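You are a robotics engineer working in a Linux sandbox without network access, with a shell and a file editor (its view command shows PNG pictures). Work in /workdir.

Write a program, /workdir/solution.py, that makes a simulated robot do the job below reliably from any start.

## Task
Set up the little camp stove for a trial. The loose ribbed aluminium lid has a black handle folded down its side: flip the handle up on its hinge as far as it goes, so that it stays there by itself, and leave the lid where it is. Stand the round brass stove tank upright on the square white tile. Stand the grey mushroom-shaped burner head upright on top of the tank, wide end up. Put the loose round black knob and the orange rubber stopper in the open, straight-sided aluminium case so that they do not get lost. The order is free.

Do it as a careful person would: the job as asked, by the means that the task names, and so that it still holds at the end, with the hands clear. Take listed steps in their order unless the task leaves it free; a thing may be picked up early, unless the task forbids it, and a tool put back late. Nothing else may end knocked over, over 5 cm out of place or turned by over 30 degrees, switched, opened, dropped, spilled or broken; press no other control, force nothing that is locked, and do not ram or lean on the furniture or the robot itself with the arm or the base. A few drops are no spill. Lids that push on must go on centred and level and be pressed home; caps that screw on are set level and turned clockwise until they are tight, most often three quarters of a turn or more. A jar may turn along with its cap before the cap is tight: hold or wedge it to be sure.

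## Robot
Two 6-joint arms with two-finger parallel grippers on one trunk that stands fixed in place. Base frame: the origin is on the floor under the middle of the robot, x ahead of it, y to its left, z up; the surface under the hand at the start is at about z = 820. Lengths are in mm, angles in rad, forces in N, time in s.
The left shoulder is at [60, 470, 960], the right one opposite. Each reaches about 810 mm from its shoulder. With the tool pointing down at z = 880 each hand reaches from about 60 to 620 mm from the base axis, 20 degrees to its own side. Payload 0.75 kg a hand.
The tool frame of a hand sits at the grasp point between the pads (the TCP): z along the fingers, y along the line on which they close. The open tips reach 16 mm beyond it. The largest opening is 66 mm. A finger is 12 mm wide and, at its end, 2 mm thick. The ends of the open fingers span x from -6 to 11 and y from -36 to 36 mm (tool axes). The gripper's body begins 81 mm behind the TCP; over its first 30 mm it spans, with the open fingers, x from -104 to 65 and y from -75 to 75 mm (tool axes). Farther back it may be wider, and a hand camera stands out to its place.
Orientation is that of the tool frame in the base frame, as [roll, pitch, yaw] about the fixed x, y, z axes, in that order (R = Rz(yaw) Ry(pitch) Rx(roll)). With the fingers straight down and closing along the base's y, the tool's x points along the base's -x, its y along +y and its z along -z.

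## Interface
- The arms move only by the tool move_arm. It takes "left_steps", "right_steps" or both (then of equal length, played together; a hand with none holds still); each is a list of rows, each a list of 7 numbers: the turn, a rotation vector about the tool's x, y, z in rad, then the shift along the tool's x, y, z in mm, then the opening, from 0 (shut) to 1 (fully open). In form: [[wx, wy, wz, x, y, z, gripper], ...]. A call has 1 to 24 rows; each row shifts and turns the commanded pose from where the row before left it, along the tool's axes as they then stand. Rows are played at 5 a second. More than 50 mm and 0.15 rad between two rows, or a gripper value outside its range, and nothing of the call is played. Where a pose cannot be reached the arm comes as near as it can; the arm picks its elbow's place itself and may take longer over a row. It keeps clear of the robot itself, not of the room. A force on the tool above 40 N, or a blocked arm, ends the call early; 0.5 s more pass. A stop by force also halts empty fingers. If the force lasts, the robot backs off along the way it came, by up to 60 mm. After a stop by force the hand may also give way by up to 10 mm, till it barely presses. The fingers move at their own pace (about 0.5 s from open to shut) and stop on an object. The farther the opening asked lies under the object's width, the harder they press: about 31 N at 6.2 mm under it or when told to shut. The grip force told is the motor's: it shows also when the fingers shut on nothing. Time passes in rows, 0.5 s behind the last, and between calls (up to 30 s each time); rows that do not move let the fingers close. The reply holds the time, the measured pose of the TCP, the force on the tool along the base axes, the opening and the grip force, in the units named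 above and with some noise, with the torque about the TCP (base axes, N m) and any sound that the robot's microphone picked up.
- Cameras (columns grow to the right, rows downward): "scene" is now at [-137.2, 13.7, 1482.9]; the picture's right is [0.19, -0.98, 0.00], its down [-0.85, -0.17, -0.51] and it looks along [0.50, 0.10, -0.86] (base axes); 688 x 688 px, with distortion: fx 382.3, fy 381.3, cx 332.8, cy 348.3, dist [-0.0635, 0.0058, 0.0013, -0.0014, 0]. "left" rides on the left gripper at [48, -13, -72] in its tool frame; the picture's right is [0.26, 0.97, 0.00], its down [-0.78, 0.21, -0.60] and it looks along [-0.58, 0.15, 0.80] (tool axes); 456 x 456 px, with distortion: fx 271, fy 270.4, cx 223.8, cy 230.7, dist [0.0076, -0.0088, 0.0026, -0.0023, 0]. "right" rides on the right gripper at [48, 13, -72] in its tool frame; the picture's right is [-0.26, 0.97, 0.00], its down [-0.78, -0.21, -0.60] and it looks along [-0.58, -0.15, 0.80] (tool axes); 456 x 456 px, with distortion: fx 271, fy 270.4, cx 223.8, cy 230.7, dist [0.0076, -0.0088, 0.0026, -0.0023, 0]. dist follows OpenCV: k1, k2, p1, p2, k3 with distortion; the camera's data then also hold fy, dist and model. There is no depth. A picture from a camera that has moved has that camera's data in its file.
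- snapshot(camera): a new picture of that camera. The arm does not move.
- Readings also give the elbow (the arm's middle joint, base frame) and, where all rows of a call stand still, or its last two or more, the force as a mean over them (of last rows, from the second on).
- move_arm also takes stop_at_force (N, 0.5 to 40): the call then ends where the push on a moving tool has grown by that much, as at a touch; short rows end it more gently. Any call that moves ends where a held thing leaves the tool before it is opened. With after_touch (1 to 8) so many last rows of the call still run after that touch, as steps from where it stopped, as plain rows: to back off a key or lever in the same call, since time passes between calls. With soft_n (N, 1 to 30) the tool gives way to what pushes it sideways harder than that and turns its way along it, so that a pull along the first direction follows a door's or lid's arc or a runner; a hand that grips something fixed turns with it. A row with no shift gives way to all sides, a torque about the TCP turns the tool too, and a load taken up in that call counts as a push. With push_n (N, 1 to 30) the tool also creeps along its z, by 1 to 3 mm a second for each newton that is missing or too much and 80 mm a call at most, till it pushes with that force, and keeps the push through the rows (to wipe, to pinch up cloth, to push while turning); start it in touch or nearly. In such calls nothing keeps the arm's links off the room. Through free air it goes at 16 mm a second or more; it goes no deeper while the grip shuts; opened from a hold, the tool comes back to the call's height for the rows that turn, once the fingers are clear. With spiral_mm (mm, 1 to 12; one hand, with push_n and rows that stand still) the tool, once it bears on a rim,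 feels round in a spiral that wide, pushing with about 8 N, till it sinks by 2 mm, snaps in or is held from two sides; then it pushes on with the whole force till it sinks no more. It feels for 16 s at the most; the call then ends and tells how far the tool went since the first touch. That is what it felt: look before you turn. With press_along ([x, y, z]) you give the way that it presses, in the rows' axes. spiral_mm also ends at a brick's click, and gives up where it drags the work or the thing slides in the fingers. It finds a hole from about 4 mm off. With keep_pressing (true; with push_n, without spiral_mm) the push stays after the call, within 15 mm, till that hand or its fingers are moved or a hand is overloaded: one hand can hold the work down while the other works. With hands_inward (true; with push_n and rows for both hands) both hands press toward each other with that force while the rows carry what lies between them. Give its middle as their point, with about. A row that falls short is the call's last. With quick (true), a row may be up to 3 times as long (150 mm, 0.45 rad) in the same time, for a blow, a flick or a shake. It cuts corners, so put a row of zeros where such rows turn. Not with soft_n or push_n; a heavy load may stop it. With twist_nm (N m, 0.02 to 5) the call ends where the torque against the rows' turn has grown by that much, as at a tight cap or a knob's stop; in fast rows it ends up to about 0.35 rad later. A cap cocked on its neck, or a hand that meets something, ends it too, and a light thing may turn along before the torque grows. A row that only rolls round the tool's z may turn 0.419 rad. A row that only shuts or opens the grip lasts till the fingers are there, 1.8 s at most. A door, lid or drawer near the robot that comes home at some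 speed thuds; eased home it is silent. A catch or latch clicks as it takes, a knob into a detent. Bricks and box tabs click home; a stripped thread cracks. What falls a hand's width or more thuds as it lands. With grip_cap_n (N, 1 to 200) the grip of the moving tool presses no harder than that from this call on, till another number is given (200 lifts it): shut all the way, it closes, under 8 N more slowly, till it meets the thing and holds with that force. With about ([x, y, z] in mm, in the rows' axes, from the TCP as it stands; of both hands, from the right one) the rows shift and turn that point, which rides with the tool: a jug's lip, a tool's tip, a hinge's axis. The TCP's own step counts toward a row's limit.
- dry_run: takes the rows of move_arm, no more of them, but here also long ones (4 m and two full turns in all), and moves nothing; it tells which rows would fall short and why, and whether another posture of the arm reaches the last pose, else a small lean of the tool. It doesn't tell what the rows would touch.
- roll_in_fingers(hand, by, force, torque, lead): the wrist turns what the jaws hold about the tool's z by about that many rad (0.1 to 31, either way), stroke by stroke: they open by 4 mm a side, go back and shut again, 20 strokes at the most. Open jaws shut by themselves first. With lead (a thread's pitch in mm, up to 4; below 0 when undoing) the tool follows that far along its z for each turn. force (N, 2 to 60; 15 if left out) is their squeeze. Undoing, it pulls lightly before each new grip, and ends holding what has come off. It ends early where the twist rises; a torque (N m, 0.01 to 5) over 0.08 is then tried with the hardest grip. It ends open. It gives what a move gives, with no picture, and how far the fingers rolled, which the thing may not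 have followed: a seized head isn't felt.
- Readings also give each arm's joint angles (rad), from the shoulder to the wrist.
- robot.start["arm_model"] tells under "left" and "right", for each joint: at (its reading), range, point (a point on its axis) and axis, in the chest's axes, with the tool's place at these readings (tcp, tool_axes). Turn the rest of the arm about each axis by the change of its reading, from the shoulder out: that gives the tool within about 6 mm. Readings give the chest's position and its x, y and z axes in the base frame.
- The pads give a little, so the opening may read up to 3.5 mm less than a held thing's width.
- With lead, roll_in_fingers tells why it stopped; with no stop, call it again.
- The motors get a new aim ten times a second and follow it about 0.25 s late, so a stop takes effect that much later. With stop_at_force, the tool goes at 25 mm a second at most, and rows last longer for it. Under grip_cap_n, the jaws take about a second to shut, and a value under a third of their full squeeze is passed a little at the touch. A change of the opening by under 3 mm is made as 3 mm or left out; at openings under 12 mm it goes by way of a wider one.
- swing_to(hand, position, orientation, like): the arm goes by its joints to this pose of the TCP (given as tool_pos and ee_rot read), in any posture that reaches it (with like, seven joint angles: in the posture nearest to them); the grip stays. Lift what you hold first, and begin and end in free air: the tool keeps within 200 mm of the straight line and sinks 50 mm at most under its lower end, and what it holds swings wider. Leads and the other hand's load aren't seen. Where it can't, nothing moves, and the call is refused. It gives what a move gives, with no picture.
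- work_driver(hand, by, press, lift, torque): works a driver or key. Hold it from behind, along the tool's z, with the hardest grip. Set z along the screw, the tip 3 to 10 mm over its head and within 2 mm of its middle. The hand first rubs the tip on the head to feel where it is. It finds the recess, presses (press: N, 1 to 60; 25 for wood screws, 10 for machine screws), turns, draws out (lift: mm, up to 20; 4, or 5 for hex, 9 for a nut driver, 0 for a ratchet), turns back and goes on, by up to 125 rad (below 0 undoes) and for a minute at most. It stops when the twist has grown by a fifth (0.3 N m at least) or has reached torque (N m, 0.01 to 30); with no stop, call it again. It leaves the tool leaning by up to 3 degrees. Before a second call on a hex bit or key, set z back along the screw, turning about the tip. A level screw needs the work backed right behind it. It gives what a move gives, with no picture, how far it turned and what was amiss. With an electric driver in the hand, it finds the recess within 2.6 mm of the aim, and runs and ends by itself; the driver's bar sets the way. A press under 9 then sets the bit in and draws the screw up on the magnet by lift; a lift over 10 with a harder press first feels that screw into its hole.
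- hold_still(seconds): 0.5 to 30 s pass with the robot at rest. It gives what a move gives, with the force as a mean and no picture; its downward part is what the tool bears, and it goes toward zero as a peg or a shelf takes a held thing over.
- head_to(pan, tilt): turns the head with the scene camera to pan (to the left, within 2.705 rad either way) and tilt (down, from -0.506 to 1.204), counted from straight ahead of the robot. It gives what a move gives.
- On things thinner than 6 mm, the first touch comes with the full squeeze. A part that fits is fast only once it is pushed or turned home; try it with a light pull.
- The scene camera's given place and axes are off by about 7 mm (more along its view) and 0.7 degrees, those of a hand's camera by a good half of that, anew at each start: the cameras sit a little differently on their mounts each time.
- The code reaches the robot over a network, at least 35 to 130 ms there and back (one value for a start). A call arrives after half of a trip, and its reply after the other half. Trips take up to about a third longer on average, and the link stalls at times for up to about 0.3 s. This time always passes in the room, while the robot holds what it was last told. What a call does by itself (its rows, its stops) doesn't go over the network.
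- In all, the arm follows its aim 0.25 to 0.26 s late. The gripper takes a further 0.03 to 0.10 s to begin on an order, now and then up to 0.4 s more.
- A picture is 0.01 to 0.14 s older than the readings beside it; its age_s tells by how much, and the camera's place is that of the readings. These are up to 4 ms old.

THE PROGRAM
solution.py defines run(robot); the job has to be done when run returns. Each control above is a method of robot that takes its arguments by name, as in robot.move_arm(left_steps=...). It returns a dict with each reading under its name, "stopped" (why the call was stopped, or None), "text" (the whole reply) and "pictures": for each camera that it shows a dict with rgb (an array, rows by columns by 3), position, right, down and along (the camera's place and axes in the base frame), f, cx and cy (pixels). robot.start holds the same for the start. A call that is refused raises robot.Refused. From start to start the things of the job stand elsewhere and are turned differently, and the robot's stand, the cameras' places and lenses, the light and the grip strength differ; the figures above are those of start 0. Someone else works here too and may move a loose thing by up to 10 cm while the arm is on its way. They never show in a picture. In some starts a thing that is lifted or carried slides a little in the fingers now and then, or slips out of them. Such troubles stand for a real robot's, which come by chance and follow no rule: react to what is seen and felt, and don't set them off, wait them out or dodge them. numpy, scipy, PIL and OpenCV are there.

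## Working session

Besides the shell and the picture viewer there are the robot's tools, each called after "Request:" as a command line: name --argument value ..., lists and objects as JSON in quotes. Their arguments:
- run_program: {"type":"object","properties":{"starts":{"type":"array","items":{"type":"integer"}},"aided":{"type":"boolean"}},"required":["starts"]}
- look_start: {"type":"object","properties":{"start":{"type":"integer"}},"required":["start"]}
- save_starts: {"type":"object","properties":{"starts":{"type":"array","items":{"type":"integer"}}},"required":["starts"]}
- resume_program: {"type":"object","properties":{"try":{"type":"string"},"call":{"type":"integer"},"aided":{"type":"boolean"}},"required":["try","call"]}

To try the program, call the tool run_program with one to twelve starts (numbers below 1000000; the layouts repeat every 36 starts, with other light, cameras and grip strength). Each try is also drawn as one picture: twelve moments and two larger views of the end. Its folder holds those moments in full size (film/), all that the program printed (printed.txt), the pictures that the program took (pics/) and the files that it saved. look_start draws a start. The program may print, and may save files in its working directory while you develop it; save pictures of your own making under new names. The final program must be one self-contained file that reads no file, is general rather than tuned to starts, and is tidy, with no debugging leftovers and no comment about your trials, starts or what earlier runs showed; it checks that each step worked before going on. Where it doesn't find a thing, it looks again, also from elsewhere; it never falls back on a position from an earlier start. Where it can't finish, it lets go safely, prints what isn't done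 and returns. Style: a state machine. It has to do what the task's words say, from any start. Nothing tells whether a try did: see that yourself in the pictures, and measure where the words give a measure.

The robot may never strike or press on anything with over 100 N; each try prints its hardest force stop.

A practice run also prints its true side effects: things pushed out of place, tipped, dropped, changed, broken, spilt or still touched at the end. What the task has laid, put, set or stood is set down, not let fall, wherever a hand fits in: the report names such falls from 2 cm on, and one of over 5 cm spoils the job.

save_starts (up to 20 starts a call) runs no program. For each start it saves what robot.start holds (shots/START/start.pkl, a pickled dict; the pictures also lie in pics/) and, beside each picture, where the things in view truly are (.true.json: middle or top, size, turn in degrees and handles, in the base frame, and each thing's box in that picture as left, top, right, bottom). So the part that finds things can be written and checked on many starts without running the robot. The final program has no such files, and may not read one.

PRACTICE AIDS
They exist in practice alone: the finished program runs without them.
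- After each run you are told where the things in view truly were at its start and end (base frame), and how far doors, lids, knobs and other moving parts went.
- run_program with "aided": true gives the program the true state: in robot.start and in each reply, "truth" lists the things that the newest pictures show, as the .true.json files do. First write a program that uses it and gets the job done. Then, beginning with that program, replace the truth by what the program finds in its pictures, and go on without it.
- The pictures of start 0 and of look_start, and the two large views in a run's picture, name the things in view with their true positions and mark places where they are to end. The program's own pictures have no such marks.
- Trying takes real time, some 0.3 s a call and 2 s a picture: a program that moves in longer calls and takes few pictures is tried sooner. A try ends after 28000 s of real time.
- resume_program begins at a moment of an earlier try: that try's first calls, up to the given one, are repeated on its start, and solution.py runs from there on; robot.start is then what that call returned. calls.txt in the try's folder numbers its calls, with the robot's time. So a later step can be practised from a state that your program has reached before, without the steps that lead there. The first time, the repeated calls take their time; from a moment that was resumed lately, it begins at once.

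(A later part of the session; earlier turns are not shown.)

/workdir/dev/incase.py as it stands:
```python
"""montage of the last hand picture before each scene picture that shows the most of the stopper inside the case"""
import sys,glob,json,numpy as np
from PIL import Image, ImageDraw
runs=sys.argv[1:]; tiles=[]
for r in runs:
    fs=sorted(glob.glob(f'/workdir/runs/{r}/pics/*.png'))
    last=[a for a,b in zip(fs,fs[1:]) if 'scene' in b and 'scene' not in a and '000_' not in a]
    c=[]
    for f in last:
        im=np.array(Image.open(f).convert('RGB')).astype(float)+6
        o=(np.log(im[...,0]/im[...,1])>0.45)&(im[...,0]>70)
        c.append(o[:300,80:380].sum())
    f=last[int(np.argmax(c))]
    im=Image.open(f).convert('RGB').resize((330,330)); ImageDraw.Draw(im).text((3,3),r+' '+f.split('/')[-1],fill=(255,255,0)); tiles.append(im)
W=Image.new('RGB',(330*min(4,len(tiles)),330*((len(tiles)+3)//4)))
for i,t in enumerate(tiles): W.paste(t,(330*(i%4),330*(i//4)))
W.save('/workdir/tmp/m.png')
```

```bash
cd /workdir && md5sum solution.py final_b.py && cat tmp/y1?.txt | wc -l; grep -h -v " ok " tmp/y1?.txt | cut -c1-420 | head; pgrep -fa y1.py; cat runs/028_start*/printed.txt; python3 dev/incase.py 028_start2080 028_start2083 028_start2086
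```

```text
b4ae7a039aa9d0c9331a414d0c60a6cc  solution.py
b4ae7a039aa9d0c9331a414d0c60a6cc  final_b.py
235
9335 timeout 1500 python3 dev/y1.py 400 700
9337 timeout 1500 python3 dev/y1.py 700 1000
approach: something has moved
```

View /workdir/tmp/m.png

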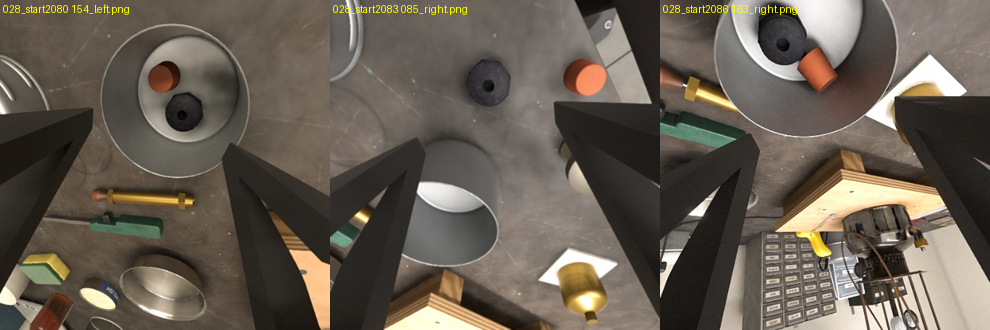

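```bash
cd /workdir && md5sum solution.py final_b.py && pkill -f y1.py; ls runs/028_start2083/ runs/028_start2083/pics | head -120; cat runs/028_start2083/printed.txt | head -40
```

```text
b4ae7a039aa9d0c9331a414d0c60a6cc  solution.py
b4ae7a039aa9d0c9331a414d0c60a6cc  final_b.py
runs/028_start2083/:
calls.txt
film
film.png
pics
printed.txt
solution.py

runs/028_start2083/pics:
000_left.json
000_left.png
000_right.json
000_right.png
000_scene.json
000_scene.png
006_scene.json
006_scene.png
011_left.json
011_left.png
013_left.json
013_left.png
018_left.json
018_left.png
026_left.json
026_left.png
033_left.json
033_left.png
036_left.json
036_left.png
047_left.json
047_left.png
049_scene.json
049_scene.png
053_right.json
053_right.png
056_right.json
056_right.png
060_right.json
060_right.png
067_right.json
067_right.png
072_right.json
072_right.png
074_right.json
074_right.png
085_right.json
085_right.png
088_scene.json
088_scene.png
092_left.json
092_left.png
095_left.json
095_left.png
098_left.json
098_left.png
103_left.json
103_left.png
107_left.json
107_left.png
113_left.json
113_left.png
116_left.json
116_left.png
121_left.json
121_left.png
124_left.json
124_left.png
137_left.json
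137_left.png
141_scene.json
141_scene.png
146_left.json
146_left.png
149_left.json
149_left.png
152_left.json
152_left.png
157_left.json
157_left.png
164_left.json
164_left.png
170_left.json
170_left.png
172_left.json
172_left.png
175_left.json
175_left.png
179_left.json
179_left.png
184_left.json
184_left.png
196_left.json
196_left.png
199_scene.json
199_scene.png
202_left.json
202_left.png
205_left.json
205_left.png
209_left.json
209_left.png
215_left.json
215_left.png
218_left.json
218_left.png
222_left.json
222_left.png
226_left.json
226_left.png
230_left.json
230_left.png
240_left.json
240_left.png
242_scene.json
242_scene.png
245_right.json
245_right.png
249_right.json
249_right.png
262_scene.json
```

```bash
cd /workdir && cat dev/incase.py; cat tmp/mont.py; tail -60 runs/028_start2083/calls.txt | cut -c1-140
```

```text
"""montage of the last hand picture before each scene picture that shows the most of the stopper inside the case"""
import sys,glob,json,numpy as np
from PIL import Image, ImageDraw
runs=sys.argv[1:]; tiles=[]
for r in runs:
    fs=sorted(glob.glob(f'/workdir/runs/{r}/pics/*.png'))
    last=[a for a,b in zip(fs,fs[1:]) if 'scene' in b and 'scene' not in a and '000_' not in a]
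    c=[]
    for f in last:
        im=np.array(Image.open(f).convert('RGB')).astype(float)+6
        o=(np.log(im[...,0]/im[...,1])>0.45)&(im[...,0]>70)
        c.append(o[:300,80:380].sum())
    f=last[int(np.argmax(c))]
    im=Image.open(f).convert('RGB').resize((330,330)); ImageDraw.Draw(im).text((3,3),r+' '+f.split('/')[-1],fill=(255,255,0)); tiles.append(im)
W=Image.new('RGB',(330*min(4,len(tiles)),330*((len(tiles)+3)//4)))
for i,t in enumerate(tiles): W.paste(t,(330*(i%4),330*(i//4)))
W.save('/workdir/tmp/m.png')
import sys,glob
from PIL import Image, ImageDraw
def mont(files,out,cols=4,size=456):
    rows=(len(files)+cols-1)//cols
    W=Image.new('RGB',(cols*size,rows*size))
    for i,f in enumerate(files):
        im=Image.open(f).convert('RGB').resize((size,size),Image.LANCZOS)
        ImageDraw.Draw(im).text((3,3),f.split('/')[-1],fill=(255,255,0))
        W.paste(im,((i%cols)*size,(i//cols)*size))
    W.save(out)
if __name__=='__main__':
    mont(sys.argv[4:],sys.argv[1],int(sys.argv[2]),int(sys.argv[3]))
203 331.0 s move_arm
204 332.6 s move_arm
205 334.7 s move_arm
206 336.5 s move_arm
207 337.7 s move_arm
208 337.8 s snapshot
209 340.9 s move_arm
210 341.0 s snapshot
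211 348.8 s move_arm
212 349.8 s move_arm
213 349.9 s snapshot
214 352.5 s move_arm
215 353.5 s move_arm
216 354.6 s move_arm
217 354.7 s snapshot
218 357.1 s move_arm
219 358.5 s move_arm
220 362.3 s move_arm
221 363.6 s move_arm
222 365.6 s move_arm
223 367.0 s move_arm
224 368.4 s move_arm
225 370.1 s move_arm
226 371.3 s move_arm
227 376.8 s move_arm
228 377.6 s move_arm
229 377.7 s snapshot
230 385.6 s move_arm
231 385.7 s snapshot
232 394.6 s move_arm
233 394.7 s snapshot
234 397.4 s move_arm
235 398.4 s move_arm
236 398.5 s snapshot
237 400.8 s move_arm
238 402.2 s move_arm
239 406.6 s move_arm
240 408.1 s move_arm
241 409.3 s move_arm
242 410.5 s move_arm
243 412.8 s move_arm
244 414.4 s move_arm
245 415.6 s move_arm
246 421.1 s move_arm
247 422.1 s move_arm
248 422.2 s snapshot
249 429.2 s move_arm
250 429.4 s snapshot
251 437.8 s move_arm
252 437.9 s snapshot
253 440.4 s move_arm
254 441.5 s move_arm
255 441.6 s snapshot
256 443.6 s move_arm
257 446.1 s move_arm
258 447.3 s move_arm
259 448.8 s move_arm
260 450.2 s move_arm
261 455.2 s move_arm
262 455.4 s snapshot
```

```bash
cd /workdir && ls runs/028_start2083/pics/*.png | tail -25; cd runs/028_start2083/pics && python3 /workdir/tmp/mont.py /workdir/tmp/m.png 3 456 124_left.png 137_left.png 175_left.png 179_left.png 184_left.png 196_left.png; python3 /workdir/tmp/mont.py /workdir/tmp/m2.png 3 500 141_scene.png 199_scene.png $(ls *_scene.png | tail -1)
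```

```text
runs/028_start2083/pics/179_left.png
runs/028_start2083/pics/184_left.png
runs/028_start2083/pics/196_left.png
runs/028_start2083/pics/199_scene.png
runs/028_start2083/pics/202_left.png
runs/028_start2083/pics/205_left.png
runs/028_start2083/pics/209_left.png
runs/028_start2083/pics/215_left.png
runs/028_start2083/pics/218_left.png
runs/028_start2083/pics/222_left.png
runs/028_start2083/pics/226_left.png
runs/028_start2083/pics/230_left.png
runs/028_start2083/pics/240_left.png
runs/028_start2083/pics/242_scene.png
runs/028_start2083/pics/245_right.png
runs/028_start2083/pics/249_right.png
runs/028_start2083/pics/262_scene.png
runs/028_start2083/pics/264_right.png
runs/028_start2083/pics/266_right.png
runs/028_start2083/pics/270_right.png
runs/028_start2083/pics/283_scene.png
runs/028_start2083/pics/285_right.png
runs/028_start2083/pics/287_right.png
runs/028_start2083/pics/290_right.png
runs/028_start2083/pics/298_scene.png
```

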